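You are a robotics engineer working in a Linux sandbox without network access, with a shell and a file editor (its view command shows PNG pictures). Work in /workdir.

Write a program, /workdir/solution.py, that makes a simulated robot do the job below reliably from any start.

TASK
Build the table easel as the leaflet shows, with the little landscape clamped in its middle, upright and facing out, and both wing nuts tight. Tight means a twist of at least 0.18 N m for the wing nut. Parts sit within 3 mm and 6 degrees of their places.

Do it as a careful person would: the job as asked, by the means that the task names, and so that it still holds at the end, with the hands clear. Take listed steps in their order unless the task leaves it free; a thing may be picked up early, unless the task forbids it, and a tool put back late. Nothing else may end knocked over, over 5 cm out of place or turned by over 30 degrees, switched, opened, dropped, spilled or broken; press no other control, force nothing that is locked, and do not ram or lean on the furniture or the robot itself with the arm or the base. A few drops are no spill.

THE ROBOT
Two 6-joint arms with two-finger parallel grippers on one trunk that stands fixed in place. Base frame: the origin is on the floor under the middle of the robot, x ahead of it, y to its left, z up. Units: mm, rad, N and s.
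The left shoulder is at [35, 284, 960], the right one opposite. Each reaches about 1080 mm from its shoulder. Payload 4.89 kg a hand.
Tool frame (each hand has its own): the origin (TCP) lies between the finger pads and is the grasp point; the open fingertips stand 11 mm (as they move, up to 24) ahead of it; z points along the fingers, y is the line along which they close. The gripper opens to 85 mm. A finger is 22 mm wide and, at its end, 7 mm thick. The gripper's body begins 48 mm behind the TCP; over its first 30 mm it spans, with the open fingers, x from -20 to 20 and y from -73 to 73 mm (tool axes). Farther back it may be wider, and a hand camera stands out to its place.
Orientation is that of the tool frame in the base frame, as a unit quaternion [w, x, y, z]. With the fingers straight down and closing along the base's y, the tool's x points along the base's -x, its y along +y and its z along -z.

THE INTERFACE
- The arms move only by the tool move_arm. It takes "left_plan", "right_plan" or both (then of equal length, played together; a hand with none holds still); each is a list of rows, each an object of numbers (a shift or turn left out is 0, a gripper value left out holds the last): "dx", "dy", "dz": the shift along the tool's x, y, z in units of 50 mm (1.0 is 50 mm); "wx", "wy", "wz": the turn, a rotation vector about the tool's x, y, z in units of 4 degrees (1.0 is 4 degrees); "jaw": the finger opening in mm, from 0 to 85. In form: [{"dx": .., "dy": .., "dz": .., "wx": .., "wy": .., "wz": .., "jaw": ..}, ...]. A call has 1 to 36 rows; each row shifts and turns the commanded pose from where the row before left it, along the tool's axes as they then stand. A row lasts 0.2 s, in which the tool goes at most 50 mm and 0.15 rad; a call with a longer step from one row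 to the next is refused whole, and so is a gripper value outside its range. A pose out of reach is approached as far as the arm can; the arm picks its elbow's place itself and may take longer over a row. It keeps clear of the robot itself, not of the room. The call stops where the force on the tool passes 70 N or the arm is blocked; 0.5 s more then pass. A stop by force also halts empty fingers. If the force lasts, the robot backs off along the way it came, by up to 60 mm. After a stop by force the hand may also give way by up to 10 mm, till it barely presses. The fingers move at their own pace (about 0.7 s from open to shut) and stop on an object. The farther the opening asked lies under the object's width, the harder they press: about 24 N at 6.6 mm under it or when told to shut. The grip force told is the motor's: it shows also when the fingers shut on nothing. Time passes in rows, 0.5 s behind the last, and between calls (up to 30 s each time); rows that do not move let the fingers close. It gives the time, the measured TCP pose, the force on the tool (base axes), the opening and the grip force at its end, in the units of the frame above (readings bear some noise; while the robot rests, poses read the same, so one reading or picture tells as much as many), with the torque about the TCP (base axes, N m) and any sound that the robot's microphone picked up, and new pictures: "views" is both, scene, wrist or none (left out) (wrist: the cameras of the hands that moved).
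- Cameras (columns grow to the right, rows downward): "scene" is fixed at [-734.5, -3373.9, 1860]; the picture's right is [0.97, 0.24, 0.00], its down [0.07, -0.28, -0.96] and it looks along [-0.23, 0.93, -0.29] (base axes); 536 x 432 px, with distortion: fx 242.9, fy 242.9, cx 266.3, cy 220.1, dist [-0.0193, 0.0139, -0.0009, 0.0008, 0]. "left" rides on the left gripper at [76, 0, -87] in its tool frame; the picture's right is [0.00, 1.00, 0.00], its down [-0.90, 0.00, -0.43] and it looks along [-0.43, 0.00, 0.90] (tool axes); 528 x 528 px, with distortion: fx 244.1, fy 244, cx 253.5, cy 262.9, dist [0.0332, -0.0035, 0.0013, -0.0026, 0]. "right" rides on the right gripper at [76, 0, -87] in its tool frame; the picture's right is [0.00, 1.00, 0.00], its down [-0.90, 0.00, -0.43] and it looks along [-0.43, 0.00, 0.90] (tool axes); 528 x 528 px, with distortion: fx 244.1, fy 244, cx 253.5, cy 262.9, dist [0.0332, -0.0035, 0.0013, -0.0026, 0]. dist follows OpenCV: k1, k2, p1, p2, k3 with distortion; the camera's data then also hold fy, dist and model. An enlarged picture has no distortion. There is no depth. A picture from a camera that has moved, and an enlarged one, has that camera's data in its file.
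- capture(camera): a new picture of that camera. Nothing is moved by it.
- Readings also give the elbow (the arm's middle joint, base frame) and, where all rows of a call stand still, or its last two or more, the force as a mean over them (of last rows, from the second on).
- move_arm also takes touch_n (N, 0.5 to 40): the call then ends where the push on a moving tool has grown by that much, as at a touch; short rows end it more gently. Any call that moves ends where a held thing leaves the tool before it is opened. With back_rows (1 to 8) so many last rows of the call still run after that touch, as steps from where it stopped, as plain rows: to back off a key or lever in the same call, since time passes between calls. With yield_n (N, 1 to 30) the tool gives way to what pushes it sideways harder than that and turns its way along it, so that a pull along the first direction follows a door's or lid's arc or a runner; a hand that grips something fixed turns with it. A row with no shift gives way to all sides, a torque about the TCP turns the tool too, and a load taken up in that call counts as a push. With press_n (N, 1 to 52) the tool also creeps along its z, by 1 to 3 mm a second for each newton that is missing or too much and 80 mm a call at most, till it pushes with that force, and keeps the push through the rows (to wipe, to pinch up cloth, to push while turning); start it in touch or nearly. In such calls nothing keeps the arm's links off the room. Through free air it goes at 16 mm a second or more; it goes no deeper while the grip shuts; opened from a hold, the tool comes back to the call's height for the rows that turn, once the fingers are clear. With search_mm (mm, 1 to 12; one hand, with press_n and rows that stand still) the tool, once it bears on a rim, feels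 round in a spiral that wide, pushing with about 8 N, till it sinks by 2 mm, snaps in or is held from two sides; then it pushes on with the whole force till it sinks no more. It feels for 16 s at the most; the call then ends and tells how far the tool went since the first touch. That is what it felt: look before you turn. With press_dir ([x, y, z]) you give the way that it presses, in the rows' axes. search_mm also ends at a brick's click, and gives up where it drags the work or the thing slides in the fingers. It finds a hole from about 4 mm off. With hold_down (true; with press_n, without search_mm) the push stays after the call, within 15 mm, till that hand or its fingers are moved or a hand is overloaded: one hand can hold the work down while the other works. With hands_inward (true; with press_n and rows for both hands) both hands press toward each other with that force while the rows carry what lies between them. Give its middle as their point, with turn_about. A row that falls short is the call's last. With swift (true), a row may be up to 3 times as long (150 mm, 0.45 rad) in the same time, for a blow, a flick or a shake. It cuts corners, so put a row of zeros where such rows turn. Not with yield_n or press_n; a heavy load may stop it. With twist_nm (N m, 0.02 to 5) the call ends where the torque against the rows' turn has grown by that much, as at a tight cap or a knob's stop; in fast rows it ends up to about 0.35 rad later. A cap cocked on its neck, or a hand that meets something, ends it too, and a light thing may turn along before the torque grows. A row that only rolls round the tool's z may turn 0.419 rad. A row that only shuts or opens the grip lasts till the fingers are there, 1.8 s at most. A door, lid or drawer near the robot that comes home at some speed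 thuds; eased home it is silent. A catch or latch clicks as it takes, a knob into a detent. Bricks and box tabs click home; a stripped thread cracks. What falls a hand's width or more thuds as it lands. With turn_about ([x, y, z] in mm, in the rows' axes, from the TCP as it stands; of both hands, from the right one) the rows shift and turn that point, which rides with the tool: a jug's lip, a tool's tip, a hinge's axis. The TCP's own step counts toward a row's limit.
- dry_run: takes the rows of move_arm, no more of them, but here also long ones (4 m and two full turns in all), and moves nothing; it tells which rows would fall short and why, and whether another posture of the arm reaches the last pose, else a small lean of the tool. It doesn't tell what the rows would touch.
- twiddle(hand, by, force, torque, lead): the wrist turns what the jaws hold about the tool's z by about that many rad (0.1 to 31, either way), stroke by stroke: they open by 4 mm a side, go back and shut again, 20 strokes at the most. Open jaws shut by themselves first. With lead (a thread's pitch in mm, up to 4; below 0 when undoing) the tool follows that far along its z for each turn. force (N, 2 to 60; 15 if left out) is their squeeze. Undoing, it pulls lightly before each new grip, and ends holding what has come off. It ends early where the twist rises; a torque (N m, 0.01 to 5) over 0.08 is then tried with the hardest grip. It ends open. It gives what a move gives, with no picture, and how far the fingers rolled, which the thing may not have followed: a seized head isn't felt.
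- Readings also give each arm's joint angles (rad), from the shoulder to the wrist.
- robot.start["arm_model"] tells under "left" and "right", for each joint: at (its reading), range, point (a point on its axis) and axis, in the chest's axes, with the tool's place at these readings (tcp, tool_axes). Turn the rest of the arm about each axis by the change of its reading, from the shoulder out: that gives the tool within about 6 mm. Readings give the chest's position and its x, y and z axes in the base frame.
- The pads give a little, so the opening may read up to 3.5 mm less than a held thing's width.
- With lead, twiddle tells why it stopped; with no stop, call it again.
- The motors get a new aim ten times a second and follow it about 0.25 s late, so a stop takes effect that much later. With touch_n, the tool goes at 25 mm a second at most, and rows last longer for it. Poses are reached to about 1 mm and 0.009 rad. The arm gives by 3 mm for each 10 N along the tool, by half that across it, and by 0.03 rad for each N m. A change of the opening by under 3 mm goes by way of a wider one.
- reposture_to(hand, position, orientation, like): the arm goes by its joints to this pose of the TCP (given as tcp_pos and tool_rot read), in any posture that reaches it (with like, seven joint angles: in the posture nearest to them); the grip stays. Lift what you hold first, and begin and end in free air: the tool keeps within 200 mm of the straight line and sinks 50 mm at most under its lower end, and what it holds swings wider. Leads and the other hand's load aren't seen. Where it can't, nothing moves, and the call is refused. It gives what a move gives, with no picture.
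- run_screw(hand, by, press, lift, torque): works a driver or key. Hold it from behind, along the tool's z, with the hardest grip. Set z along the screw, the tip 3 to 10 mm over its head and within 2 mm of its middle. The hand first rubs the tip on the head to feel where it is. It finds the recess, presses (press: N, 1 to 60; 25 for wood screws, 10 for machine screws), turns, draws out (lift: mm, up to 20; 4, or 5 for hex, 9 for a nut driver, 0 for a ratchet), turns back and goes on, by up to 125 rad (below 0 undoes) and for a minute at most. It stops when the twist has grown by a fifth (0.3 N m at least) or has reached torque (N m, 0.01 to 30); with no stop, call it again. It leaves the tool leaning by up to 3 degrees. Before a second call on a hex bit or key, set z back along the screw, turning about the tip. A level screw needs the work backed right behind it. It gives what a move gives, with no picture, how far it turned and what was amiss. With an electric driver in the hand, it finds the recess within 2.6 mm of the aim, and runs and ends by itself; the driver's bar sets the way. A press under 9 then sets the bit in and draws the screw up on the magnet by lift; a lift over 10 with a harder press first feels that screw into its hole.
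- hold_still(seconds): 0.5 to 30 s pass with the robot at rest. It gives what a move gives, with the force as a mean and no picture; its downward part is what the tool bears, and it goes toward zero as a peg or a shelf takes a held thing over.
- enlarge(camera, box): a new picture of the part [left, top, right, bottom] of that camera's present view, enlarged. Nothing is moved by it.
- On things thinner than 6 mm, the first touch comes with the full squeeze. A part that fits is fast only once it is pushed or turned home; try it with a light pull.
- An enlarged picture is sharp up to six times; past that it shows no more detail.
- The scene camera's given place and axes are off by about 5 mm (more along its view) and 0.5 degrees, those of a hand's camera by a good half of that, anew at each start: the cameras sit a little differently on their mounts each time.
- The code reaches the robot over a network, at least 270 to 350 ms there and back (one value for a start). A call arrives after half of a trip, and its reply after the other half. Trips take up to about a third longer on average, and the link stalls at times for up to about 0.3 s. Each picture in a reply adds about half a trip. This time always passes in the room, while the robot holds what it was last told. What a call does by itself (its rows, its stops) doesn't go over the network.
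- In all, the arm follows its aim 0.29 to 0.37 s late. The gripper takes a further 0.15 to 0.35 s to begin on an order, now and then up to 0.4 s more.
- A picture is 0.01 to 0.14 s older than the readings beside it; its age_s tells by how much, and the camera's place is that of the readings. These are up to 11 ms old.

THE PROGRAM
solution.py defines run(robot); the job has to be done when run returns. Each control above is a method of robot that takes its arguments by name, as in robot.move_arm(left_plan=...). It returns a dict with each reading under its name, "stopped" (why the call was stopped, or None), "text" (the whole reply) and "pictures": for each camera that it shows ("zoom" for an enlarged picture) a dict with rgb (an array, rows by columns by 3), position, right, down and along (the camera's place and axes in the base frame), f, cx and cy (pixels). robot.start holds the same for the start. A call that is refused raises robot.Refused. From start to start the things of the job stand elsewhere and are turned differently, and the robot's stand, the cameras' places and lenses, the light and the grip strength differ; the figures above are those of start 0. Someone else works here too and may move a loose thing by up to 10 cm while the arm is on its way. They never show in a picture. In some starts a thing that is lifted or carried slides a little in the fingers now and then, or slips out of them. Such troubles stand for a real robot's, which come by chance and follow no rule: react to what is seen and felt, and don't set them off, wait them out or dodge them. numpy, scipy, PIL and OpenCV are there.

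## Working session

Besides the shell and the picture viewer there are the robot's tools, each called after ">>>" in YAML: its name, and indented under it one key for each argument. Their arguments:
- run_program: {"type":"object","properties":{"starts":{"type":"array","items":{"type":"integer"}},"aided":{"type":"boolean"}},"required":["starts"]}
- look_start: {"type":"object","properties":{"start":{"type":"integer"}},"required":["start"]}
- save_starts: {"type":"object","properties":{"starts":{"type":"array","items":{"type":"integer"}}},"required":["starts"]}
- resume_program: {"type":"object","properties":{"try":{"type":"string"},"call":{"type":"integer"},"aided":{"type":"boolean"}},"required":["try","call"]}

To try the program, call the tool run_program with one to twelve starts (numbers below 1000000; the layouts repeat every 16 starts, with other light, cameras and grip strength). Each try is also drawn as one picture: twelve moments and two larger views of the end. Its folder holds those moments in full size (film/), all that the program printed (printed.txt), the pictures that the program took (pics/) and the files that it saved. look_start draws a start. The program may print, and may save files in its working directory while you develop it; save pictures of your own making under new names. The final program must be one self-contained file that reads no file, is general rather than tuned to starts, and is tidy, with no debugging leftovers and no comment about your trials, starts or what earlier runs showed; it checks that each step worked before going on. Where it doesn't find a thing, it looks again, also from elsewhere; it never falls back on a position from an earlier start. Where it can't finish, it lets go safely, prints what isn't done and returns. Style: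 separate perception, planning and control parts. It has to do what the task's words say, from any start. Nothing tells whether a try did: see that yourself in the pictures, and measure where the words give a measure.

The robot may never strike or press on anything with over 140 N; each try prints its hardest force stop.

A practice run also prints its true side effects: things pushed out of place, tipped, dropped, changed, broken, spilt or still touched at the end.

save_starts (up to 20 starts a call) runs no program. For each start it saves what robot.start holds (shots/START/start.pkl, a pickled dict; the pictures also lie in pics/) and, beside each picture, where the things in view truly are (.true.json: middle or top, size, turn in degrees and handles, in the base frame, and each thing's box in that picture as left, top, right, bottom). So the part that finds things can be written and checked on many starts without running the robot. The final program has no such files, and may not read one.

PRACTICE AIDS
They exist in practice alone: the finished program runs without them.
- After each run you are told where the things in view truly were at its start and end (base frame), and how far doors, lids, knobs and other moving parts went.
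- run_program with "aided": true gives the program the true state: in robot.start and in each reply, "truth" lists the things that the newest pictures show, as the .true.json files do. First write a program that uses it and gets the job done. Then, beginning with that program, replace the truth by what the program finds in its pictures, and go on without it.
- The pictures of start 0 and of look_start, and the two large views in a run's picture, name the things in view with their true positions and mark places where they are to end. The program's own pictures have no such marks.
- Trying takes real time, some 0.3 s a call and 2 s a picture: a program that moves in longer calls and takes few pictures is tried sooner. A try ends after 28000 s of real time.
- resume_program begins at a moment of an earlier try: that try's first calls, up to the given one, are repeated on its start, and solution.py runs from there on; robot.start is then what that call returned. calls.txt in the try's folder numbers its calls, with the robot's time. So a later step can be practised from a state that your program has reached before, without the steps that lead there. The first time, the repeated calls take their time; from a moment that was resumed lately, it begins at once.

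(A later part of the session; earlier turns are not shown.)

```bash
cd /workdir && ls && wc -l src/*.py && cat mk.sh && cat dev/hook.py && cat dev/smoke.py && cat dev/e7.py
```

```text
__pycache__
data
dev
lg.sh
mk.sh
pics
runs
shots
solution.py
src
start0
truth_tab.py
   181 src/a_geometry.py
   203 src/b_kit.py
   251 src/c_vision.py
   207 src/d_detect.py
   243 src/d_scene.py
   283 src/e_planning.py
   299 src/f_grips.py
   187 src/g_control.py
   277 src/h_looking.py
    96 src/i_nuts.py
   255 src/j_job.py
  2482 total
#!/bin/bash
# usage: mk.sh '{cfg json}'  -> dev build;  mk.sh final
cd /workdir
if [ "$1" = final ]; then cat src/*.py > solution.py; else echo "${1:-{\}}" > dev/cfg.json; cat src/*.py dev/hook.py > solution.py; fi
python3 -m pyflakes solution.py 2>/dev/null | head; python3 -m py_compile solution.py


# ---------------- dev hook ----------------
import pickle, json, time, os, traceback
np.set_printoptions(precision=1, suppress=True, linewidth=170)
CFG = json.load(open('/workdir/dev/cfg.json'))
LOG = open('log.txt', 'w')
def log(*a):
    LOG.write(' '.join(map(str, a)) + '\n'); LOG.flush()
class Spy:
    def __init__(self, robot):
        self.r, self.n, self.start, self.Refused, self.truth, self.t = robot, 0, robot.start, robot.Refused, {}, 0
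    def __getattr__(self, name):
        def call(**kw):
            reply = getattr(self.r, name)(**kw); self.n += 1
            side = 'left' if 'left_plan' in kw or kw.get('camera') == 'left' else 'right'
            if name == 'hold_still': side = getattr(self, 'side', 'right')
            self.side = side
            o = {k: (len(v) if k.endswith('plan') else v) for k, v in kw.items()}
            jaws = [r['jaw'] for k, v in kw.items() if k.endswith('plan') for r in v if 'jaw' in r]
            g = lambda k: np.array(reply.get(side + '_' + k, np.nan))
            self.t = reply.get('t', self.t)
            if name not in ("capture","enlarge"): log(f'  #{self.n} t{self.t:.0f} {name} {o} {jaws or ""} tcp', g('tcp_pos'), 'F', g('ft_force'), 'T', g('ft_torque') * 100, 'gap', g('finger_gap'), (reply['stopped'] or '').replace('the force on the tool changed by as much as was asked; the commanded pose now lies on the row\'s line, as far along as the tool got','TOUCH').replace('the torque grew by the amount asked; the commanded pose is now the measured one','TWIST'), ' '.join(l for l in reply['text'].split('\n') if 'sound' in l.lower() or 'heard' in l.lower()))
            x = {k: v for k, v in reply.items() if k not in self.start and 'allow' not in k and 'mean force' not in k and k not in ('taken', 'truth') and 'as was asked' not in str(v) and 'amount asked' not in str(v) and k != 'heard'}
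            if x: log('     EXTRA', x)
            if reply.get('truth'): self.truth = reply['truth']
            return reply
        return call
SPY = None; BUILDER = None
NAMES = {'base': 'easel base', 'upright': 'easel upright', 'ledge': 'dark easel ledge', 'canvas': 'little landscape', 'clamp': 'pale easel clamp', 'rail': 'head rail', 'nut': 'wing nut', 'leaflet': 'leaflet'}
def peek(hand, *kinds):
    hand.picture()
    for t in SPY.truth:
        if t['name'] in [NAMES[k] for k in kinds] and (t['name'] != 'wing nut' or np.linalg.norm(t['centre'] - hand.tool[:3, 3]) < 60): log('      truth', t['name'].split()[-1], t['centre'], 'yaw', t['yaw'], 'tilt', t['tilt'], 'foot', t['foot_top_z'][0])
def kind_of(shape): return next(k for k, v in SHAPES.items() if v is shape)
_fit = fit_pose; FITS = []; QUIET = [0]
def fit_pose(shape, guess, views, freedom, blockers=(), search=True):
    pose = _fit(shape, guess, views, freedom, blockers, search)
    if not QUIET[0]:
        k = kind_of(shape); mid = apply(pose, (shape.low + shape.high) / 2)
        T = [t for t in SPY.truth if t['name'] == NAMES.get(k)]
        t = min(T, key=lambda t: np.linalg.norm(t['centre'] - mid)) if T else None
        log(f'    fit {k} moved', pose_twist(inv(guess) @ pose) * [1, 1, 1, 57.3, 57.3, 57.3], 'agree %.2f' % agreement(shape, pose, views, blockers), *(('vs truth', mid - t['centre'], 'yaw %.1f' % ((heading(pose) - t['yaw'] + 90) % 180 - 90), 'tilt %.1f/%s' % (lean(pose), t['tilt'])) if t else ()))
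        for i, v in enumerate(views):
            if not hasattr(v, 'im'): v.im = np.asarray(v.lens['rgb'])[..., ::-1].copy(); v.name = 'ov/%03d_%d.jpg' % (SPY.n, i)
            e = Edges(shape, pose, v, blockers)
            if len(e.points):
                for p, o, s in zip(e.pixels, *e.match(1.5)):
                    cv2.circle(v.im, tuple(np.rint(p * 16).astype(int)), 12, (0, 255, 0) if abs(o) < 1.8 * e.slack and s > .2 else (0, 0, 255), -1, cv2.LINE_AA, 4)
            cv2.imwrite(v.name.replace('/', '_'), v.im)
        if CFG.get('keep'):
            FITS.append(dict(n=SPY.n, kind=k, guess=guess, pose=pose, freedom=freedom, search=search, blockers=[(kind_of(s), p) for s, p in blockers], truth=t,
                             views=[(v.lens, v.mount.given, v.mount.correction, v.mount.table_colour, v.opening) for v in views]))
    return pose
def wrap(cls, name, quiet=False, show=lambda r: ''):
    f = getattr(cls, name)
    def g(*a, **k):
        t0 = time.process_time(); QUIET[0] += quiet
        if not quiet and QUIET[0] == 0: log(f'> {name}', *[x.kind for x in a if isinstance(x, Thing)], *[x for x in a if isinstance(x, str)])
        try: r = f(*a, **k)
        finally: QUIET[0] -= quiet
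        if quiet and QUIET[0] == 0: log(f'< {name} cpu {time.process_time() - t0:.0f}', show(r))
        return r
    setattr(cls, name, g)
def show_carry(r):
    thing, c = r
    return c and f'{thing.kind} {c.planner.hand.side} cost {c.cost:.1f} slant {pose_slant(thing.pose @ c.grip.pose):.0f} open {c.grip.opening} ' + ('RELAY %s' % c.goal[:3, 3] if c.seat is None else '')
wrap(Looker, 'find_base', True); wrap(Looker, 'calibrate', True); wrap(Scene, 'find', True, lambda r: [t.kind for t in r]); wrap(Chooser, 'next_carry', True, show_carry)
for n, f in list(vars(Builder).items()):
    if callable(f) and n not in ('__init__', 'holder', 'build', 'fetch', 'advance'): wrap(Builder, n)
wrap(Looker, 'relocate'); wrap(Looker, 'relocate_easel')
_vinit = View.__init__
def vinit(self, picture, mount, opening): _vinit(self, picture, mount, opening); self.opening = opening
View.__init__ = vinit
def save_state(b):
    sc = b.scene
    st = dict(scene={k: getattr(sc, k) for k in ('headroom', 'table', 'clutter', 'patch', 'holder_empty')}, things=[{k: v for k, v in vars(t).items() if k != 'shape'} for t in sc.things], centre=b.rig.centre,
              parked=[b.rig.planners.index(p) for p in b.rig.parked],
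              hands=[dict(hand={k: (v and tuple(v) if k == 'hold' else v) for k, v in vars(p.hand).items() if k not in ('robot', 'arm', 'mount', 'load')}, mount=vars(p.hand.mount), load=p.hand.load and sc.things.index(p.hand.load)) for p in b.rig.planners],
              start={k: v for k, v in SPY.start.items()})
    try: pickle.dump(st, open('state_%d.pkl' % SPY.n, 'wb')); log('STATE', SPY.n)
    except Exception as e: log('NOSTATE', e)
def load_state(robot, f):
    st = pickle.load(open(f, 'rb')); now = robot.start; robot.start = st['start']; b = Builder(robot); sc = b.scene
    vars(sc).update(st['scene']); b.rig.centre = st['centre']; b.rig.parked = [b.rig.planners[i] for i in st['parked']]
    for t, d in zip(sc.things, st['things']): vars(t).update(d)
    for p, d in zip(b.rig.planners, st['hands']):
        vars(p.hand).update(d['hand']); p.hand.hold = p.hand.hold and Grip(*p.hand.hold); 't' in now and p.hand.take_readings(now); vars(p.hand.mount).update(d['mount']); p.hand.load = None if d['load'] is None else sc.things[d['load']]
    robot.n = int(f.split('_')[-1][:-4]); b.looker.survey = lambda: None; sc.face_from_leaflet = lambda: None
    return b
_mount = Builder.mount
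def mount(self, *a):
    save_state(self); return _mount(self, *a)
Builder.mount = mount
def after(cls, name, fn):
    f = getattr(cls, name)
    def g(*a, **k):
        r = f(*a, **k); fn(r, *a); return r
    setattr(cls, name, g)
after(Looker, 'fit_mounted', lambda r, s, hand, part: (log('   OFF', part.kind, r), [log('      truth', t['name'].split()[-1], t['centre'], 'yaw', t['yaw'], 'tilt', t['tilt'], 'foot', t['foot_top_z'][0]) for t in SPY.truth if t['name'] in (NAMES['base'], NAMES[part.kind])]))
after(Wrench, 'draw_tight', lambda r, s: log('   TWIST %.2f height %.1f' % (r, s.height)))
after(Scene, 'put', lambda r, s, th, pose: QUIET[0] and log('    put', th.kind, th.middle, 'yaw %.0f lean %.0f' % (heading(pose), lean(pose))))
_rec = Builder.recover
def recover(self, planner):
    peek(planner.hand, planner.hand.load.kind); return _rec(self, planner)
Builder.recover = recover
_print = print
def print(*a):
    log('PRINT', *a); _print(*a)
_run = run
def run(robot):
    global SPY, Builder
    SPY = Spy(robot); t0 = time.time()
    b = load_state(SPY, CFG['state']) if CFG.get('state') else Builder(SPY)
    try:
        if CFG.get('script'): exec(open(CFG['script']).read(), dict(globals(), b=b, robot=SPY))
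        else: Builder = lambda robot: b; _run(SPY)
    except Exception: log(traceback.format_exc()[-900:]); print(traceback.format_exc().split('\n')[-2])
    save_state(b)
    if FITS: pickle.dump(FITS, open('fits.pkl', 'wb'))
    print('calls', SPY.n, 'cpu', round(time.process_time()), 'real', round(time.time() - t0))
# kinematic stub: catches plain errors in the first calls
import pickle, runpy, os, numpy as np
from scipy.spatial.transform import Rotation as R
os.makedirs('/tmp/smoke', exist_ok=True); os.chdir('/tmp/smoke')
class Robot:
    class Refused(Exception): pass
    def __init__(s): s.start = pickle.load(open('/workdir/shots/0/start.pkl', 'rb')); s.n = 0
    def __getattr__(s, name):
        def f(**k):
            s.n += 1
            if s.n > 3: raise s.Refused('stub')
            return dict(s.start, stopped=None, text='')
        return f
runpy.run_path('/workdir/solution.py')['run'](Robot())
b.looker.survey(); b.scene.face_from_leaflet(); sc = b.scene; sc.holder_empty = False
rng = np.random.default_rng(int(abs(b.rig.centre[0] * 10)))
def truth(th):
    return [t for t in robot.truth if t['name'] == NAMES[th.kind]]
def drop(th, h):
    picks = [p for p in b.chooser.picks(th) if p.planner.hand.calibrated]
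    if not picks: log('RESULT no pick', th.kind); return False
    c = picks[0]; pl, hand = c.planner, c.planner.hand
    for _ in range(3):
        if b.approach(th, c): break
    b.grasp(th, hand, c.grip); start = hand.tool @ hand.held
    try:
        hand.line(raised(hand.aim, 40), 8.0)
        places = [p for p in b.chooser.free_places(th, 40) if b.chooser.pick_cost(pl, th, p, hand.hold) < 1e9]
        places.sort(key=lambda p: sc.overhang(p[:3, 3]) - sc.gaps(np.r_[p[:3, 3] + 10 * UP, 0][None], [th, 'table'])[0])
        b.rig.go(pl, raised(places[0], h) @ hand.hold.pose)
        at = hand.tool @ hand.held; hand.load = None
        side = apply(hand.aim, (0, 0, 0)) + np.r_[unit(rng.normal(size=2)) * 25, 0]
        if h > 50: hand.follow([hand.aim] + between(hand.aim, shift(*(side - hand.aim[:3, 3])) @ hand.aim, 13, 5)[1:], jaw=c.grip.width + 5)
        else: hand.grip(c.grip.width + 5)
    except Slipped:
        at = start; hand.load = None; log('RESULT real slip')
    hand.grip(c.grip.opening); hand.rest(1.0)
    views = b.looker.look_over(pl, np.r_[at[:2, 3], sc.table], 2)
    ts = sorted(truth(th), key=lambda t: np.linalg.norm(np.array(t['centre'][:2]) - at[:2, 3]))
    log('RESULT', th.kind, h, 'call', robot.n, 'from', at[:3, 3], ts and {k: v for k, v in ts[0].items() if k not in ('name', 'box')})
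    save_state(b)
    return not sc.find([th], views, np.r_[at[:2, 3], sc.table], 200) and abs(ts[0]['tilt']) < 5
for th, hs in ((sc.of_kind('nut')[0], (40, 40, 100, 100, 200, 200)), (sc.of_kind('nut')[1], (200, 100, 200, 100)), (sc.of_kind('rail')[0], (100, 220, 220)), (sc.of_kind('clamp')[0], (100, 220, 220)), (sc.of_kind('ledge')[0], (100, 250)), (sc.canvas, (40, 40, 100, 100))):
    for h in hs:
        try:
            if not drop(th, h): break
        except (Trouble, IndexError) as e:
            log('RESULT trouble', th.kind, e); break
    if any(p.hand.load for p in b.rig.planners): break
```

```bash
cd /workdir && cat src/a_geometry.py src/b_kit.py
```

```text
import collections
import functools
import itertools
import math

import cv2
import numpy as np
from scipy import ndimage
from scipy.spatial import ConvexHull, cKDTree
from scipy.spatial.transform import Rotation

# ======================================================================================
# Geometry. Poses are 4 x 4 matrices, lengths are in mm, angles in degrees unless noted.
# ======================================================================================

UP = np.array([0.0, 0.0, 1.0])
DEG = math.pi / 180


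def shift(x=0.0, y=0.0, z=0.0):
    pose = np.eye(4)
    pose[:3, 3] = x, y, z
    return pose


def raised(pose, height):
    return shift(z=height) @ pose


def twist_pose(twist):
    """Pose from a shift (mm) and a rotation vector (rad)."""
    pose = shift(*twist[:3])
    pose[:3, :3] = cv2.Rodrigues(np.asarray(twist[3:], float))[0]
    return pose


def pose_twist(pose):
    return np.r_[pose[:3, 3], Rotation.from_matrix(pose[:3, :3]).as_rotvec()]


def turn(axis, degrees):
    twist = np.zeros(6)
    twist[3 + "xyz".index(axis)] = degrees * DEG
    return twist_pose(twist)


def inv(pose):
    out = np.eye(4)
    out[:3, :3] = pose[:3, :3].T
    out[:3, 3] = -out[:3, :3] @ pose[:3, 3]
    return out


def apply(pose, points):
    return np.asarray(points, float) @ pose[:3, :3].T + pose[:3, 3]


def pose_from_axes(axes, origin):
    """Pose with these (slightly rounded) x, y and z axes."""
    u, _, vt = np.linalg.svd(np.array(axes, float).T)
    pose = shift(*origin)
    pose[:3, :3] = u @ vt
    return pose


def unit(v):
    return v / np.maximum(np.linalg.norm(v, axis=-1, keepdims=True), 1e-9)


def heading(pose):
    return math.atan2(pose[1, 0], pose[0, 0]) / DEG


def lean(pose):
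    """Angle between the pose's z axis and the vertical."""
    return math.acos(np.clip(pose[2, 2], -1, 1)) / DEG


def pose_slant(tool):
    """Angle between the fingers and straight down."""
    return 180 - lean(tool)


def first(pair):
    return pair[0]


def gap_between(a, b):
    """Distance and angle between two poses."""
    twist = pose_twist(inv(a) @ b)
    return np.linalg.norm(twist[:3]), np.linalg.norm(twist[3:]) / DEG


def box_corners(xs, ys, zs):
    return np.array(list(itertools.product(xs, ys, zs)), float)


def circle(centre, radius, count=16):
    a = (np.arange(count) + 0.5) * 2 * math.pi / count
    return np.c_[np.cos(a), np.sin(a), 0 * a] * radius + centre


class Solid:
    """A convex body, as the planes n . x + d <= 0."""

    def __init__(self, corners):
        self.corners = np.asarray(corners, float)
        self.planes = np.unique(ConvexHull(self.corners).equations.round(6), axis=0)

    def clearance(self, points):
        """A lower bound of each point's distance; below zero inside."""
        return (points @ self.planes[:, :3].T + self.planes[:, 3]).max(axis=-1)

    def hides(self, points, eye, margin):
        """Which lines of sight pass through the body, grown by the margin."""
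        at_point = points @ self.planes[:, :3].T + self.planes[:, 3] - margin
        at_eye = self.planes[:, :3] @ eye + self.planes[:, 3] - margin
        with np.errstate(divide="ignore", invalid="ignore"):
            crossing = at_point / (at_point - at_eye)
        enter = np.where(at_point > 0, np.where(at_eye > 0, 2.0, crossing), 0.0).max(axis=1)
        leave = np.where((at_point <= 0) & (at_eye > 0), crossing, 1.0).min(axis=1)
        return enter < leave


class Shape:
    """A thing's convex solids, and the edges and round outlines that show in pictures."""

    def __init__(self, spacing=3.0):
        self.spacing = spacing
        self.solids, self.rods = [], []
        self.points, self.tangents = np.zeros((0, 3)), np.zeros((0, 3))
        self.weights = np.zeros(0)
        self.corners = self.low = self.high = None

    def solid(self, corners):
        self.solids.append(Solid(corners))
        self.corners = np.vstack([solid.corners for solid in self.solids])
        self.low, self.high = self.corners.min(axis=0), self.corners.max(axis=0)

    def line(self, a, b, weight=1.0, spacing=None):
        a, b = np.array(a, float), np.array(b, float)
        count = max(1, round(np.linalg.norm(b - a) / (spacing or self.spacing)))
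        along = (np.arange(count)[:, None] + 1) / (count + 1)
        self.points = np.vstack([self.points, a + along * (b - a)])
        self.tangents = np.vstack([self.tangents, np.tile(unit(b - a), (count, 1))])
        self.weights = np.r_[self.weights, np.full(count, weight)]

    def loop(self, corners, weight=1.0, spacing=None):
        for a, b in zip(corners, np.roll(corners, -1, axis=0)):
            self.line(a, b, weight, spacing)

    def tube(self, first, second, weight=1.0):
        """The edges of a prism or frustum between two like polygons."""
        self.loop(first, weight)
        self.loop(second, weight)
        for a, b in zip(first, second):
            self.line(a, b, weight)

    def rod(self, a, b, radius, count):
        """The outline of a cylinder, which depends on where it is seen from."""
        a, b = np.array(a, float), np.array(b, float)
        along = (np.arange(count)[:, None] + 0.5) / count
        self.rods.append((a + along * (b - a), unit(b - a), radius))

    def outline(self, eye):
        """Edge points, tangents and weights that the shape itself leaves in view."""
        points, tangents, weights = [self.points], [self.tangents], [self.weights]
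        for centres, axis, radius in self.rods:
            side = unit(np.cross(axis, centres - eye)) * radius
            points += [centres + side, centres - side]
            tangents.append(np.tile(axis, (2 * len(centres), 1)))
            weights.append(np.ones(2 * len(centres)))
        points, tangents, weights = map(np.concatenate, (points, tangents, weights))
        seen = ~self.hides(points, eye, -0.3)
        return points[seen], tangents[seen], weights[seen]

    def hides(self, points, eye, margin):
        hidden = np.zeros(len(points), bool)
        for solid in self.solids:
            hidden |= solid.hides(points, eye, margin)
        return hidden


# ======================================================================================
# The kit. Each part's frame has x along its length, y to the easel's back, z up and its
# origin under its middle. Seats are the parts' places in the frame of the base.
# ======================================================================================

POST_X = 55.0            # mortises, holes and studs lie this far from the middle
BASE_TOP = 42.0
MORTISE_FLOOR = 6.0
SHOULDER = 245.0         # heights along an upright, from its foot
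STUD_TIP = 267.0
PIN_TOP = 55.5
LEDGE_HOLE_Y, LEDGE_TOP, GROOVE_FLOOR = 8.5, 30.0, 16.0
LIP = (-26.4, -19.8)
CLAMP_HOLE_Y, CLAMP_GROOVE, CLAMP_TOP = 10.5, 7.0, 24.0
CANVAS_Y, CANVAS_TOP = -19.6, 130.0
HOLDER_FLOOR, HOLDER_TOP = 6.0, 20.0
RAIL_TOP = 14.0
HUB = 15.0
WINGSPAN = 39.0
THREAD_PITCH = 1.0


def rectangle(x, y, z, length, width):
    return np.array([[x + i * length / 2, y + j * width / 2, z] for i, j in ((-1, -1), (1, -1), (1, 1), (-1, 1))])


def section(profile, x):
    return np.array([[x, y, z] for y, z in profile], float)


def block_shape(length, width, height, spacing=3.0):
    shape = Shape(spacing)
    low, high = rectangle(0, 0, 0.3, length, width), rectangle(0, 0, height, length, width)
    shape.tube(low, high)
    shape.solid(np.vstack([low, high]))
    return shape


def base_shape():
    shape = Shape()
    profile = [(-89.8, 1.0), (-89.8, 16.2), (-35.6, 41.6), (35.6, 41.6), (89.8, 16.2), (89.8, 1.0)]
    for side in (-1, 1):
        inner, outer = section(profile, side * 78.3), section(profile, side * 103.9)
        shape.solid(np.vstack([inner, outer]))
        shape.loop(inner)
        shape.loop(outer)
        for corner in (0, 1, 4, 5):
            shape.line(inner[corner], outer[corner])
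        shape.loop(rectangle(side * POST_X, 0, BASE_TOP, 20.6, 14.5), spacing=1.5)
        for z in (1.0, BASE_TOP):
            shape.line((-78, side * 20, z), (78, side * 20, z))
    shape.solid(box_corners((-78.3, 78.3), (-20, 20), (1.0, BASE_TOP)))
    return shape


def upright_shape():
    shape = Shape(4.0)
    foot, neck = rectangle(0, 0, 0, 20, 13.9), rectangle(0, 0, SHOULDER - 8.2, 20, 13.9)
    top = rectangle(0, 0, SHOULDER - 0.2, 14.5, 8.7)
    shape.loop(foot, spacing=1.2)
    shape.loop(top, spacing=1.2)
    for low, middle, high in zip(foot, neck, top):
        shape.line(low, middle)
        shape.line(middle, high, spacing=1.2)
    shape.solid(np.vstack([foot, neck, top]))
    shape.rod((0, 0, SHOULDER + 1), (0, 0, STUD_TIP - 1.5), 2.85, 14)
    shape.loop(circle((0, 0, STUD_TIP - 0.3), 2.4, 12))
    shape.solid(np.vstack([circle((0, 0, z), 2.7, 8) for z in (SHOULDER, STUD_TIP - 0.5)]))
    for side in (-1, 1):
        shape.rod((side * 10.5, 0, PIN_TOP - 3), (side * 15, 0, PIN_TOP - 3), 2.95, 5)
    return shape


def grooved_shape(length, height, groove, floor, hole_y):
    """A bar with two holes and a groove, which opens upward if its floor is the higher half's."""
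    shape = Shape()
    rim, back = (height, 0.5) if floor > height / 2 else (0.5, height)
    front, rear = groove
    profile = [(-26.4, back), (-26.4, rim), (front, rim), (front, floor),
               (rear, floor), (rear, rim), (26.4, rim), (26.4, back)]
    ends = (-length / 2, length / 2)
    shape.tube(section(profile, ends[0]), section(profile, ends[1]))
    for ys, z in (((-26.4, front), rim), ((-26.4, 26.4), floor), ((rear, 26.4), rim)):
        shape.solid(box_corners(ends, ys, (back, z)))
    for side, z in itertools.product((-1, 1), (0.5, height)):
        shape.loop(rectangle(side * POST_X, hole_y, z, 21.4, 15.0), spacing=1.5)
    return shape


def rail_shape():
    shape = block_shape(149.7, 23.8, RAIL_TOP)
    for side, z in itertools.product((-1, 1), (0.3, RAIL_TOP)):
        shape.loop(circle((side * POST_X, 0, z), 4.2))
    return shape


def stud_shape():
    """What shows of an upright above the rail, about the point where it comes out."""
    shape, tip = Shape(), STUD_TIP - SHOULDER - RAIL_TOP
    shape.rod((0, 0, 0.5), (0, 0, tip - 1.5), 2.9, 10)
    shape.loop(circle((0, 0, tip), 1.95, 24))
    shape.loop(circle((0, 0, tip - 1.0), 2.9, 24), 0.6)
    shape.solid(np.vstack([circle((0, 0, z), 1.9, 8) for z in (0.0, tip - 0.5)]))
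    return shape


def nut_shape():
    shape = Shape(1.5)
    shape.solid(np.vstack([circle((0, 0, z), 7.45) for z in (0.5, 10.8)]))
    shape.rod((0, 0, 1), (0, 0, 10), 7.45, 5)
    for z, radius, count in ((0.7, 7.45, 20), (10.8, 7.2, 20), (10.8, 3.45, 12)):
        shape.loop(circle((0, 0, z), radius, count))
    wing = [(7.2, 4.2), (12.0, 5.7), (19.4, 13.0), (17.6, 18.9), (12.1, 18.9), (4.9, 10.8)]
    for side in (-1, 1):
        faces = [np.array([[side * x, y, z] for x, z in wing]) for y in (-1.6, 1.6)]
        shape.solid(np.vstack(faces))
        for face, k in itertools.product(faces, range(5)):
            shape.line(face[k], face[k + 1])
        for k in (2, 3, 4):
            shape.line(faces[0][k], faces[1][k])
    return shape


def holder_shape():
    shape = Shape()
    for side in (-1, 1):
        low, high = (rectangle(0, side * 17.5, z, 90, 17) for z in (0.5, HOLDER_TOP))
        shape.tube(low, high)
        shape.solid(np.vstack([low, high]))
    return shape


def leaflet_shape():
    shape = Shape(8.0)
    profile = [(-96, 0), (0, 265), (96, 0)]
    left, right = section(profile, -210), section(profile, 210)
    shape.solid(np.vstack([left, right]))
    shape.loop([left[0], right[0], right[1], left[1]])
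    return shape


SHAPES = {
    "base": base_shape(),
    "upright": upright_shape(),
    "ledge": grooved_shape(199.8, LEDGE_TOP, (LIP[1], -2.4), GROOVE_FLOOR, LEDGE_HOLE_Y),
    "canvas": block_shape(179.4, 15.9, CANVAS_TOP - 0.5),
    "clamp": grooved_shape(149.8, CLAMP_TOP, (-18.5, 0.3), CLAMP_GROOVE, CLAMP_HOLE_Y),
    "rail": rail_shape(),
    "stud": stud_shape(),
    "nut": nut_shape(),
    "holder": holder_shape(),
    "leaflet": leaflet_shape(),
}

LEDGE_Z = MORTISE_FLOOR + PIN_TOP
CANVAS_Z = LEDGE_Z + GROOVE_FLOOR
RAIL_Z = MORTISE_FLOOR + SHOULDER
STUD_Z = MORTISE_FLOOR + STUD_TIP
SEATS = {
    "upright": [shift(side * POST_X, 0, MORTISE_FLOOR) for side in (-1, 1)],
    "ledge": [shift(0, -LEDGE_HOLE_Y, LEDGE_Z)],
    "canvas": [shift(0, CANVAS_Y, CANVAS_Z)],
    "clamp": [shift(0, -CLAMP_HOLE_Y, CANVAS_Z + CANVAS_TOP - CLAMP_GROOVE)],
    "rail": [shift(0, 0, RAIL_Z)],
    "nut": [shift(side * POST_X, 0, RAIL_Z + RAIL_TOP) for side in (-1, 1)],
}


def resting(kind, turned):
    """The pose in which a part, turned so, rests on the table about a point under its middle."""
    corners = apply(turned, SHAPES[kind].corners)
    return shift(*-(corners.min(axis=0) + corners.max(axis=0))[:2] / 2, -corners[:, 2].min()) @ turned


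def bar_rests(kind, rolls):
    """A bar rolled over by these angles, and standing on either end."""
    return [resting(kind, turned) for turned in [turn("x", roll) for roll in rolls] + [turn("y", 90), turn("y", -90)]]


# How each thing may rest on the table: as it should, and toppled.
RESTS = {kind: [np.eye(4)] for kind in SHAPES}
RESTS["upright"] = [shift(0, SHOULDER / 2, 7) @ turn("x", 90)]
RESTS["canvas"] += [shift(z=HOLDER_FLOOR), shift(z=HOLDER_TOP)]
TOPPLED = collections.defaultdict(list, {
    "ledge": bar_rests("ledge", (180, 90, -90)),
    "clamp": bar_rests("clamp", (180, 90, -90)),
    "rail": bar_rests("rail", (90,)),
    "nut": [resting("nut", turn("x", tilt) @ turn("z", roll)) for tilt, roll in ((90, 16.5), (90, -16.5), (126, 0))],
})
ONE_SIDED = ("upright", "ledge", "canvas", "clamp")


def nearest_rest(kind, pose):
    return max(RESTS[kind] + TOPPLED[kind], key=lambda rest: rest[2, :3] @ pose[2, :3])


def settled(kind, pose, table=0.0):
    """The pose in which a part comes to rest on the table when it is let go in this one."""
    rest = nearest_rest(kind, pose)
    frame = pose @ inv(rest)
    return shift(*frame[:2, 3], table) @ turn("z", heading(frame)) @ rest
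```

```bash
cd /workdir && cat src/c_vision.py src/d_detect.py
```

```text
# ======================================================================================
# Perception, part 1: pictures, and fitting a shape's edges to them.
# ======================================================================================

def fingertip_reach(opening):
    """How far the fingertips stand ahead of the TCP; they swing forward as they shut."""
    swing = math.asin(opening / 114.3 - 0.087)
    return 11.0 + 53.5 * (math.cos(swing) - math.cos(41 * DEG))


def gripper_shape(opening):
    """What of the gripper can come between its own camera and the work, in the tool frame."""
    shape = Shape()
    tip, pad = fingertip_reach(opening), opening / 2
    shape.solid(box_corners((-20, 20), (-36, 36), (-100, -48)))
    for side in (-1, 1):
        shape.solid(np.vstack([box_corners((-11, 11), (side * pad, side * (pad + 7)), (tip,)),
                               box_corners((-11, 11), (side * pad, side * (pad + 14)), (tip - 8, tip - 38))]))
        shape.solid(np.vstack([box_corners((-19, 19), (side * pad, side * (pad + 30)), (tip - 36,)),
                               box_corners((-19, 19), (side * 6, side * 72), (-80,))]))
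    return shape


class Mount:
    """Where a hand's camera sits: as the robot gives it, and the correction found for it."""

    def __init__(self, tool, picture):
        self.given = inv(tool) @ self.given_pose(picture)
        self.correction = np.eye(4)
        self.lens = picture
        self.table_colour = None

    @staticmethod
    def given_pose(picture):
        return pose_from_axes([picture["right"], picture["down"], picture["along"]], picture["position"])

    @property
    def camera(self):
        return self.given @ self.correction


def project(lens, local):
    """Pixels of points given in the camera's frame."""
    depth = np.maximum(local[..., 2], 1.0)
    x, y = local[..., 0] / depth, local[..., 1] / depth
    if "dist" in lens:
        k1, k2, p1, p2, k3 = lens["dist"]
        r2 = np.minimum(x * x + y * y, 4.0)
        gain = 1 + r2 * (k1 + r2 * (k2 + r2 * k3))
        x, y = (x * gain + 2 * p1 * x * y + p2 * (r2 + 2 * x * x),
                y * gain + p1 * (r2 + 2 * y * y) + 2 * p2 * x * y)
    return np.stack([lens["f"] * x + lens["cx"], lens.get("fy", lens["f"]) * y + lens["cy"]], axis=-1)


def sample(image, pixels):
    pixels = pixels.astype(np.float32)
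    return cv2.remap(image, pixels[..., 0], pixels[..., 1], cv2.INTER_LINEAR, borderMode=cv2.BORDER_REPLICATE)


class View:
    """A hand camera's picture, with its place and its colour gradients."""

    def __init__(self, picture, mount, opening):
        self.lens, self.mount = picture, mount
        self.tool = Mount.given_pose(picture) @ inv(mount.given)
        self.gripper = gripper_shape(opening)
        self.lab = cv2.cvtColor(np.asarray(picture["rgb"], np.float32) / 255, cv2.COLOR_RGB2LAB)
        smooth = cv2.GaussianBlur(self.lab, (0, 0), 0.8)
        self.gx = cv2.Sobel(smooth, cv2.CV_32F, 1, 0, scale=1 / 8)
        self.gy = cv2.Sobel(smooth, cv2.CV_32F, 0, 1, scale=1 / 8)

    @property
    def pose(self):
        return self.tool @ self.mount.camera

    @property
    def eye(self):
        return self.pose[:3, 3]

    def chroma(self):
        logs = np.log(cv2.GaussianBlur(np.float32(self.lens["rgb"]), (0, 0), 0.6) + 8)
        return logs[..., ::2] - logs[..., 1:2]

    def clear(self):
        """A mask of the pixels that the gripper leaves free."""
        mask = np.pad(1 - self.covered([(self.gripper, self.tool)])[1:-1, 1:-1], 1)
        return cv2.erode(mask, np.ones((7, 7)))

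    def covered(self, blockers):
        """A mask of the pixels that show these (shape, pose) pairs."""
        mask = np.zeros(self.lab.shape[:2], np.float32)
        for shape, pose in blockers:
            for solid in shape.solids:
                corners = np.clip(self.pixels(apply(pose, solid.corners)), -2e4, 2e4)
                cv2.fillConvexPoly(mask, cv2.convexHull(np.rint(corners).astype(np.int32)), 1)
        return mask

    def pixels(self, points):
        return project(self.lens, apply(inv(self.pose), points))

    def shows(self, points, blockers=()):
        """Which points lie in the picture, clear of the gripper and of the (shape, pose) blockers."""
        local = apply(inv(self.pose), points)
        pixels = project(self.lens, local)
        height, width = self.lab.shape[:2]
        seen = (local[:, 2] > 20) & (pixels > 4).all(axis=1) & (pixels < (width - 5, height - 5)).all(axis=1)
        for shape, pose, margin in [(self.gripper, self.tool, 1.0)] + [(s, p, -0.3) for s, p in blockers]:
            back = inv(pose)
            seen[seen] = ~shape.hides(apply(back, points[seen]), apply(back, self.eye), margin)
        return seen


class Edges:
    """A shape's visible edge points in one view, and how edge-like the picture is across each."""

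    CONTRAST = 1.5
    BEVEL = 0.3    # mm by which an edge may seem to lie off, however close the view

    def __init__(self, shape, pose, view, blockers=()):
        self.view = view
        points, tangents, weights = shape.outline(apply(inv(pose), view.eye))
        seen = view.shows(apply(pose, points), blockers)
        points, tangents, weights = points[seen], tangents[seen], weights[seen]
        pixels = view.pixels(apply(pose, points))
        along = view.pixels(apply(pose, points + 0.1 * tangents)) - pixels
        self.points, self.pixels = points, pixels
        self.normals = unit(along)[:, ::-1] * (1, -1)
        self.weights = weights * self.distinct(tangents)
        steps = [view.pixels(apply(pose, points + 0.1 * axis)) - pixels for axis in np.eye(3)]
        self.pull = np.stack([(step * self.normals).sum(axis=1) / 0.1 for step in steps], axis=1)
        self.slopes = np.c_[self.pull, np.cross(points, self.pull)]
        scale = np.median(np.linalg.norm(self.pull, axis=1)) if len(points) else 0.0
        self.slack = max(1.0, self.BEVEL * scale)
        self.trust = 1 / (1 + 4 * (self.BEVEL * scale) ** 2)

    def distinct(self, tangents):
        """Less weight for edges that nearly fall together in the picture, as they blur each other."""
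        weights = np.ones(len(self.points))
        if len(weights) > 1:
            a, b = cKDTree(self.pixels).query_pairs(9, output_type="ndarray").T
            across = np.abs(((self.pixels[a] - self.pixels[b]) * self.normals[a]).sum(axis=1))
            apart = np.linalg.norm(np.cross(self.points[a] - self.points[b], tangents[a]), axis=1)
            close = (np.abs((self.normals[a] * self.normals[b]).sum(axis=1)) > 0.95) & (across < 3) & (apart > 1.2)
            weights[a[close]] = weights[b[close]] = 0.3
        return weights

    def strength(self, reach):
        """Gradient across the edge, less that along it, from -reach to reach pixels off each point."""
        offsets = np.arange(-reach, reach + 1)
        spots = self.pixels[:, None] + offsets[:, None] * self.normals[:, None]
        tangent = (self.normals[:, ::-1] * (1, -1))[:, None]
        gx, gy = (sum(sample(g, spots + k * tangent) for k in (-1.5, 0, 1.5)) / 3
                  for g in (self.view.gx, self.view.gy))
        nx, ny = self.normals[:, 0, None, None], self.normals[:, 1, None, None]
        across = np.linalg.norm(gx * nx + gy * ny, axis=2)
        return np.maximum(across - np.linalg.norm(gy * nx - gx * ny, axis=2), 0)

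    def peaks(self, reach):
        """Offsets (pixels) and scores (0 to 1) of the sharp edges across each point."""
        strength = self.strength(reach + 3)
        far_before, before, middle, after, far_after = (
            strength[:, 3 + k:strength.shape[1] - 3 + k] for k in (-3, -1, 0, 1, 3))
        height = np.maximum(middle - 0.8 * np.minimum(far_before, far_after), 0)
        scores = np.where((middle >= before) & (middle > after), height / (height + self.CONTRAST), 0)
        fine = 0.5 * (before - after) / np.minimum(before + after - 2 * middle, -1e-6)
        return np.arange(-reach, reach + 1) + np.clip(fine, -0.5, 0.5), scores

    def match(self, spread):
        """For each point the offset of the likeliest edge within about the spread, and its score."""
        spread *= self.slack
        offsets, scores = self.peaks(math.ceil(2 * spread))
        best = (scores * np.exp(-0.5 * (offsets / spread) ** 2)).argmax(axis=1)
        rows = np.arange(len(best))
        return offsets[rows, best], scores[rows, best]


def visible_edges(shape, pose, views, blockers):
    edges = [Edges(shape, pose, view, blockers) for view in views]
    return [e for e in edges if len(e.points)]


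def search_pose(shape, pose, views, freedom, blockers):
    """Coarse step: of many poses drawn from the freedom, the one with most edges under the outline."""
    random = np.random.default_rng(0)
    tables = []
    for edges in visible_edges(shape, pose, views, blockers):
        slopes = edges.slopes @ freedom
        spread = np.linalg.norm(slopes, axis=1)
        reach = int(np.clip(3 * np.percentile(spread, 80), 4, 120))
        tables.append((slopes, edges.peaks(reach)[1], edges.weights, reach, np.median(spread)))
    best = np.zeros((1, freedom.shape[1]))
    for scatter in (1.2, 0.4, 0.15):
        draws = np.repeat(best, 2400 // len(best), axis=0)
        draws = np.vstack([best, draws + scatter * random.normal(size=draws.shape)])
        total = np.zeros(len(draws))
        for slopes, scores, weights, reach, spread in tables:
            width = max(1.0, 0.15 * scatter * spread)
            bump = -0.3 * (np.arange(-math.ceil(2 * width), math.ceil(2 * width) + 1) / width) ** 2
            wide = np.maximum(ndimage.grey_dilation(scores, structure=0.5 * bump[None]), 0)
            columns = np.clip(np.rint(draws @ slopes.T).astype(int) + reach, 0, 2 * reach)
            total += wide[np.arange(len(wide)), columns] @ weights
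        total *= 1 - 0.006 * (draws ** 2).sum(axis=1)
        best = draws[np.argsort(-total)[:24]]
    return best[0]


def robust_weights(offsets, scores, edges, spread):
    return edges.trust * edges.weights * scores ** 2 / (1 + (2 * offsets / spread / edges.slack) ** 2) ** 2


def fit_pose(shape, guess, views, freedom, blockers=(), search=True):
    """The pose near the guess at which the shape's edges lie on those of the pictures.

    The columns of freedom are the twists (in the shape's frame) by which the guess may be off.
    """
    amount = search_pose(shape, guess, views, freedom, blockers) if search else np.zeros(freedom.shape[1])
    for spread in (4.0, 3.0, 2.0, 1.5, 1.2):
        matrix, vector = np.eye(len(amount)), -amount
        for edges in visible_edges(shape, guess @ twist_pose(freedom @ amount), views, blockers):
            offsets, scores = edges.match(spread)
            slopes = edges.slopes @ freedom
            weighted = slopes.T * robust_weights(offsets, scores, edges, spread)
            matrix, vector = matrix + weighted @ slopes, vector + weighted @ offsets
        amount = amount + np.linalg.solve(matrix, vector)
    return guess @ twist_pose(freedom @ amount)


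def agreement(shape, pose, views, blockers=(), credit=0.0):
    """The share of the outline that lies on an edge, in the direction where it is least.

    Credit counts as so many points found, for a thing that is trusted to be there while it is hidden.
    """
    total, found = (2 + credit) * np.eye(2), credit * np.eye(2)
    for edges in visible_edges(shape, pose, views, blockers):
        offsets, scores = edges.match(1.5)
        hit = np.clip(scores / 0.3, 0, 1) * (np.abs(offsets) < 1.8 * edges.slack)
        total = total + (edges.normals.T * edges.weights) @ edges.normals
        found = found + (edges.normals.T * edges.weights * hit) @ edges.normals
    return np.linalg.eigvals(np.linalg.solve(total, found)).real.min()


def freedom_in(frame, shifts, turns):
    """Freedom for fit_pose: shifts (mm) and turns (degrees) along the axes of a frame on the shape."""
    axes, origin = frame[:3, :3].T, frame[:3, 3]
    columns = [np.r_[axis, 0, 0, 0] * size for axis, size in zip(axes, shifts) if size]
    columns += [np.r_[np.cross(origin, axis), axis] * size * DEG for axis, size in zip(axes, turns) if size]
    return np.array(columns).T


# ======================================================================================
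# Perception, part 2: finding things on the table, and calibrating a camera on them.
# ======================================================================================

def ramp(value, low, high):
    return np.clip((value - low) / (high - low), 0, 1)


def hues(view):
    """How much redder and how much bluer than the table each pixel is, as logarithms."""
    return cv2.split(view.chroma - view.mount.table_colour)


def brassy(view):
    red, blue = hues(view)
    return ramp(blue + 1.5 * np.maximum(red - 0.05, 0), -0.15, -0.5) * ramp(red, -0.3, -0.2)


def papery(view):
    red, blue = hues(view)
    return ramp(blue - red, 0.18, 0.32) * ramp(red, -0.45, -0.35) * ramp(view.lab[..., 0], 25, 40)


def painted(view):
    """The blues and greens of the landscape, which neither wood nor bare canvas has."""
    return ramp(hues(view)[0], -0.3, -0.42)


def vivid(view):
    """Colours far from the line on which those of paper and of all woods lie."""
    red, blue = hues(view)
    along = np.clip(0.6 * red - 0.8 * blue, -0.35, 0.25)
    return ramp(np.hypot(red - 0.6 * along, blue + 0.8 * along), 0.15, 0.3)


class Ground:
    """A square grid over the table, onto which pictures are laid at a chosen height."""

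    def __init__(self, centre, radius, cell=2.5):
        self.cell = cell
        steps = np.arange(-radius, radius, cell)
        self.xy = np.stack(np.meshgrid(steps, steps), axis=-1) + centre[:2]

    def level(self, z):
        return np.dstack([self.xy, np.full(self.xy.shape[:2], z)])

    def laid(self, view, z, image):
        """An image of the view as it falls on the level z, and how well each cell is seen."""
        local = apply(inv(view.pose), self.level(z))
        pixels = project(view.lens, local)
        steepness = np.maximum(view.eye[2] - z, 0) / np.linalg.norm(local, axis=2)
        return sample(image, pixels), sample(view.clear, pixels) * (local[..., 2] > 20) * steepness ** 3

    def fused(self, views, z, images, blockers=()):
        """The mean of the views' images on a level, leaving out what the blockers hide."""
        total, weights = 0.0, 0.03
        for view, image in zip(views, images):
            values, weight = self.laid(view, z, image)
            weight = weight * (1 - self.laid(view, z, view.covered(blockers))[0])
            total, weights = total + weight * values, weights + weight
        return np.float32(total / weights)

    def edge_field(self, views, z):
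        """How edge-like the views find each cell on a level: a complex number at twice the edge's angle."""
        total, weights = 0.0, 0.1
        for view in views:
            lab, weight = self.laid(view, z, view.lab)
            slope = cv2.Sobel(lab, cv2.CV_32F, 1, 0, scale=1 / 8) + 1j * cv2.Sobel(lab, cv2.CV_32F, 0, 1, scale=1 / 8)
            field = -(slope ** 2).sum(axis=2)
            total, weights = total + weight * field / (np.abs(field) + 9.0), weights + weight
        return ndimage.gaussian_filter(np.complex64(total / weights), 0.6)

    def mean_under(self, image, offsets, yaw):
        """For each cell, the image's mean over these offsets (mm) from it, turned by the yaw."""
        cells = np.rint(apply(turn("z", yaw), offsets)[:, :2] / self.cell).astype(int)
        pad, size = np.abs(cells).max(), len(image)
        padded, total = np.pad(image, pad), np.zeros_like(image)
        for column, row in cells + pad:
            total += padded[row:row + size, column:column + size]
        return total / len(cells)

    def best_places(self, score_at, yaws, z, count):
        """The poses at the highest local maxima of a score over cells and yaws."""
        best, best_yaw = np.zeros(self.xy.shape[:2], np.float32), np.zeros(self.xy.shape[:2])
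        for yaw in yaws:
            score = score_at(yaw)
            best_yaw[score > best] = yaw
            best = np.maximum(best, score)
        tops = np.argwhere((best >= ndimage.maximum_filter(best, round(60 / self.cell))) & (best > 0))
        tops = [tuple(top) for top in tops[np.argsort(-best[tuple(tops.T)])[:count]]]
        return [shift(*self.xy[top], z) @ turn("z", best_yaw[top]) for top in tops]


def table_height(views, centre):
    """The level on which two views agree best."""
    ground = Ground(centre, 350, 3.0)
    levels = np.arange(450.0, min(view.eye[2] for view in views) - 200, 4.0)
    scores = []
    for z in levels:
        (a, seen_a), (b, seen_b) = (ground.laid(view, z, view.lab) for view in views)
        a, b = (np.tanh((lab - cv2.GaussianBlur(lab, (0, 0), 2.0)) / 1.5) for lab in (a, b))
        both = cv2.erode(np.float32(np.minimum(seen_a, seen_b) > 0.2), np.ones((9, 9)))[..., None]
        scores.append((a * b * both).sum() / math.sqrt((a * a * both).sum() * (b * b * both).sum() + 1e5))
    return levels[np.argmax(scores)]


def outline_places(shape, rest, yaws, views, ground, table, count):
    """Places on the table where the top edges of a shape, resting so, lie on edges of the views."""
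    points, tangents = apply(rest, shape.points), shape.tangents @ rest[:3, :3].T
    top = points[:, 2].max()
    sides = []
    for axis in (0, 1):
        edge = points[(points[:, 2] > top - 3.0) & (np.abs(tangents[:, axis]) > 0.9)]
        edge = edge[np.unique(np.rint(edge[:, :2] / np.roll((7.0, 2.0), axis)), axis=0, return_index=True)[1]]
        sides += [(1 - 2 * axis, edge[side * edge[:, 1 - axis] > 0]) for side in (-1, 1)]
    field = ground.edge_field(views, table + top)

    def score_at(yaw):
        along = np.float32((field * np.complex64(np.exp(-2j * yaw * DEG))).real)
        return math.prod(ground.mean_under(np.maximum(sign * along, 0), edge, yaw) + 0.02 for sign, edge in sides)

    return ground.best_places(score_at, yaws, table, count)


def patch_places(image, inside, outsides, yaws, ground, table, count):
    """Places on the table where an image is high on the inside points and low on each group outside."""
    def score_at(yaw):
        around = [ground.mean_under(image, points, yaw) for points in outsides]
        return ground.mean_under(image, inside, yaw) - np.max(around, axis=0) - 0.05

    return ground.best_places(score_at, yaws, table, count)


def nut_places(views, ground, table, count, blockers):
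    image = ground.fused(views, table + 9, map(brassy, views), blockers)
    inside = np.vstack([circle((0, 0, 0), 5, 8), box_corners((-15, -12, -9, 9, 12, 15), (0,), (0,))])
    outsides = [box_corners((-4, 0, 4), (-10.5, 10.5), (0,)), circle((0, 0, 0), 28, 12)]
    return patch_places(image, inside, outsides, range(0, 180, 15), ground, table, count)


def leaflet_places(views, ground, table, count, blockers):
    """Places where paper begins along a line that has the robot before it."""
    image = ground.fused(views, table, map(papery, views), blockers)
    along = np.linspace(-200, 200, 21)
    front = box_corners(along, (-106,), (0,))
    outsides = [np.vstack([front[::2], box_corners((-240, -222, 222, 240), (-90, -80), (0,))]), front]
    inside = box_corners(along, (-88, -62), (0,))
    x, y = ground.xy.mean(axis=(0, 1))
    return patch_places(image, inside, outsides, math.atan2(y, x) / DEG + np.arange(-180, 0, 3), ground, table, count)


def table_colour(views, centre, table):
    """The commonest chroma on the table around a point."""
    laid = [Ground(centre, 200, 5.0).laid(view, table, view.chroma) for view in views]
    return np.median(np.vstack([chroma[weight > 0.05] for chroma, weight in laid]), axis=0)


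def vivid_patches(views, ground, table, blockers):
    """Points of the table that large things of vivid colours stand on or hide: other people's things."""
    coloured = np.uint8(ground.fused(views, table + 20, map(vivid, views), blockers) > 0.4)
    labels, count = ndimage.label(cv2.dilate(coloured, np.ones((round(28 / ground.cell),) * 2)))
    mask = np.zeros_like(coloured)
    for label in range(1, count + 1):
        cells = np.argwhere((labels == label) & (coloured > 0))[:, ::-1]
        if len(cells) * ground.cell ** 2 > 2500:
            cv2.fillConvexPoly(mask, cv2.convexHull(np.int32(cells)), 1)
    return ground.xy[mask > 0]


def colour_share(test, pose, points, views, blockers):
    """How much of a colour the views show at these points of a thing, or None if they hardly show them."""
    total = weights = 0.0
    for view in views:
        spots = apply(pose, points)
        pixels = view.pixels(spots[view.shows(spots, blockers)])
        if len(pixels) > 2:
            breadth = np.linalg.svd(pixels - pixels.mean(axis=0), compute_uv=False).min()
            total, weights = total + breadth * sample(test(view), pixels[None]).mean(), weights + breadth
    return total / weights if weights > 0.02 * np.linalg.norm(np.ptp(points, axis=0)) else None


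def calibrate(mount, shape, pose, views, freedom, blockers=()):
    """Correct a camera's mount so that all its views show the shape at one pose. Returns that pose."""
    spread = np.r_[np.full(3, 4.0), np.full(3, 0.3 * DEG)]
    loose = freedom_in(np.eye(4), (5, 5, 5), (0.4, 0.4, 0.8))
    seen_at = [fit_pose(shape, pose, [view], loose, blockers) for view in views]
    size = 6 + freedom.shape[1]
    for reach in (2.0, 3.0, 2.5, 2.0, 1.5):
        matrix, vector = np.eye(size), np.r_[-pose_twist(mount.correction) / spread, np.zeros(size - 6)]
        for view, own in zip(views, seen_at):
            for edges in visible_edges(shape, own, [view], blockers):
                offsets, scores = edges.match(reach)
                found = edges.pixels + offsets[:, None] * edges.normals
                misses = ((found - view.pixels(apply(pose, edges.points))) * edges.normals).sum(axis=1)
                local = inv(view.pose) @ pose
                pull = edges.pull @ local[:3, :3].T
                slopes = np.c_[-np.c_[pull, np.cross(apply(local, edges.points), pull)] * spread,
                               edges.slopes @ freedom]
                weighted = slopes.T * robust_weights(offsets, scores, edges, reach) * 0.12
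                matrix, vector = matrix + weighted @ slopes, vector + weighted @ misses
        step = np.linalg.solve(matrix, vector)
        mount.correction = mount.correction @ twist_pose(step[:6] * spread)
        pose = pose @ twist_pose(freedom @ step[6:])
        seen_at = [pose] * len(views)
    return pose
```

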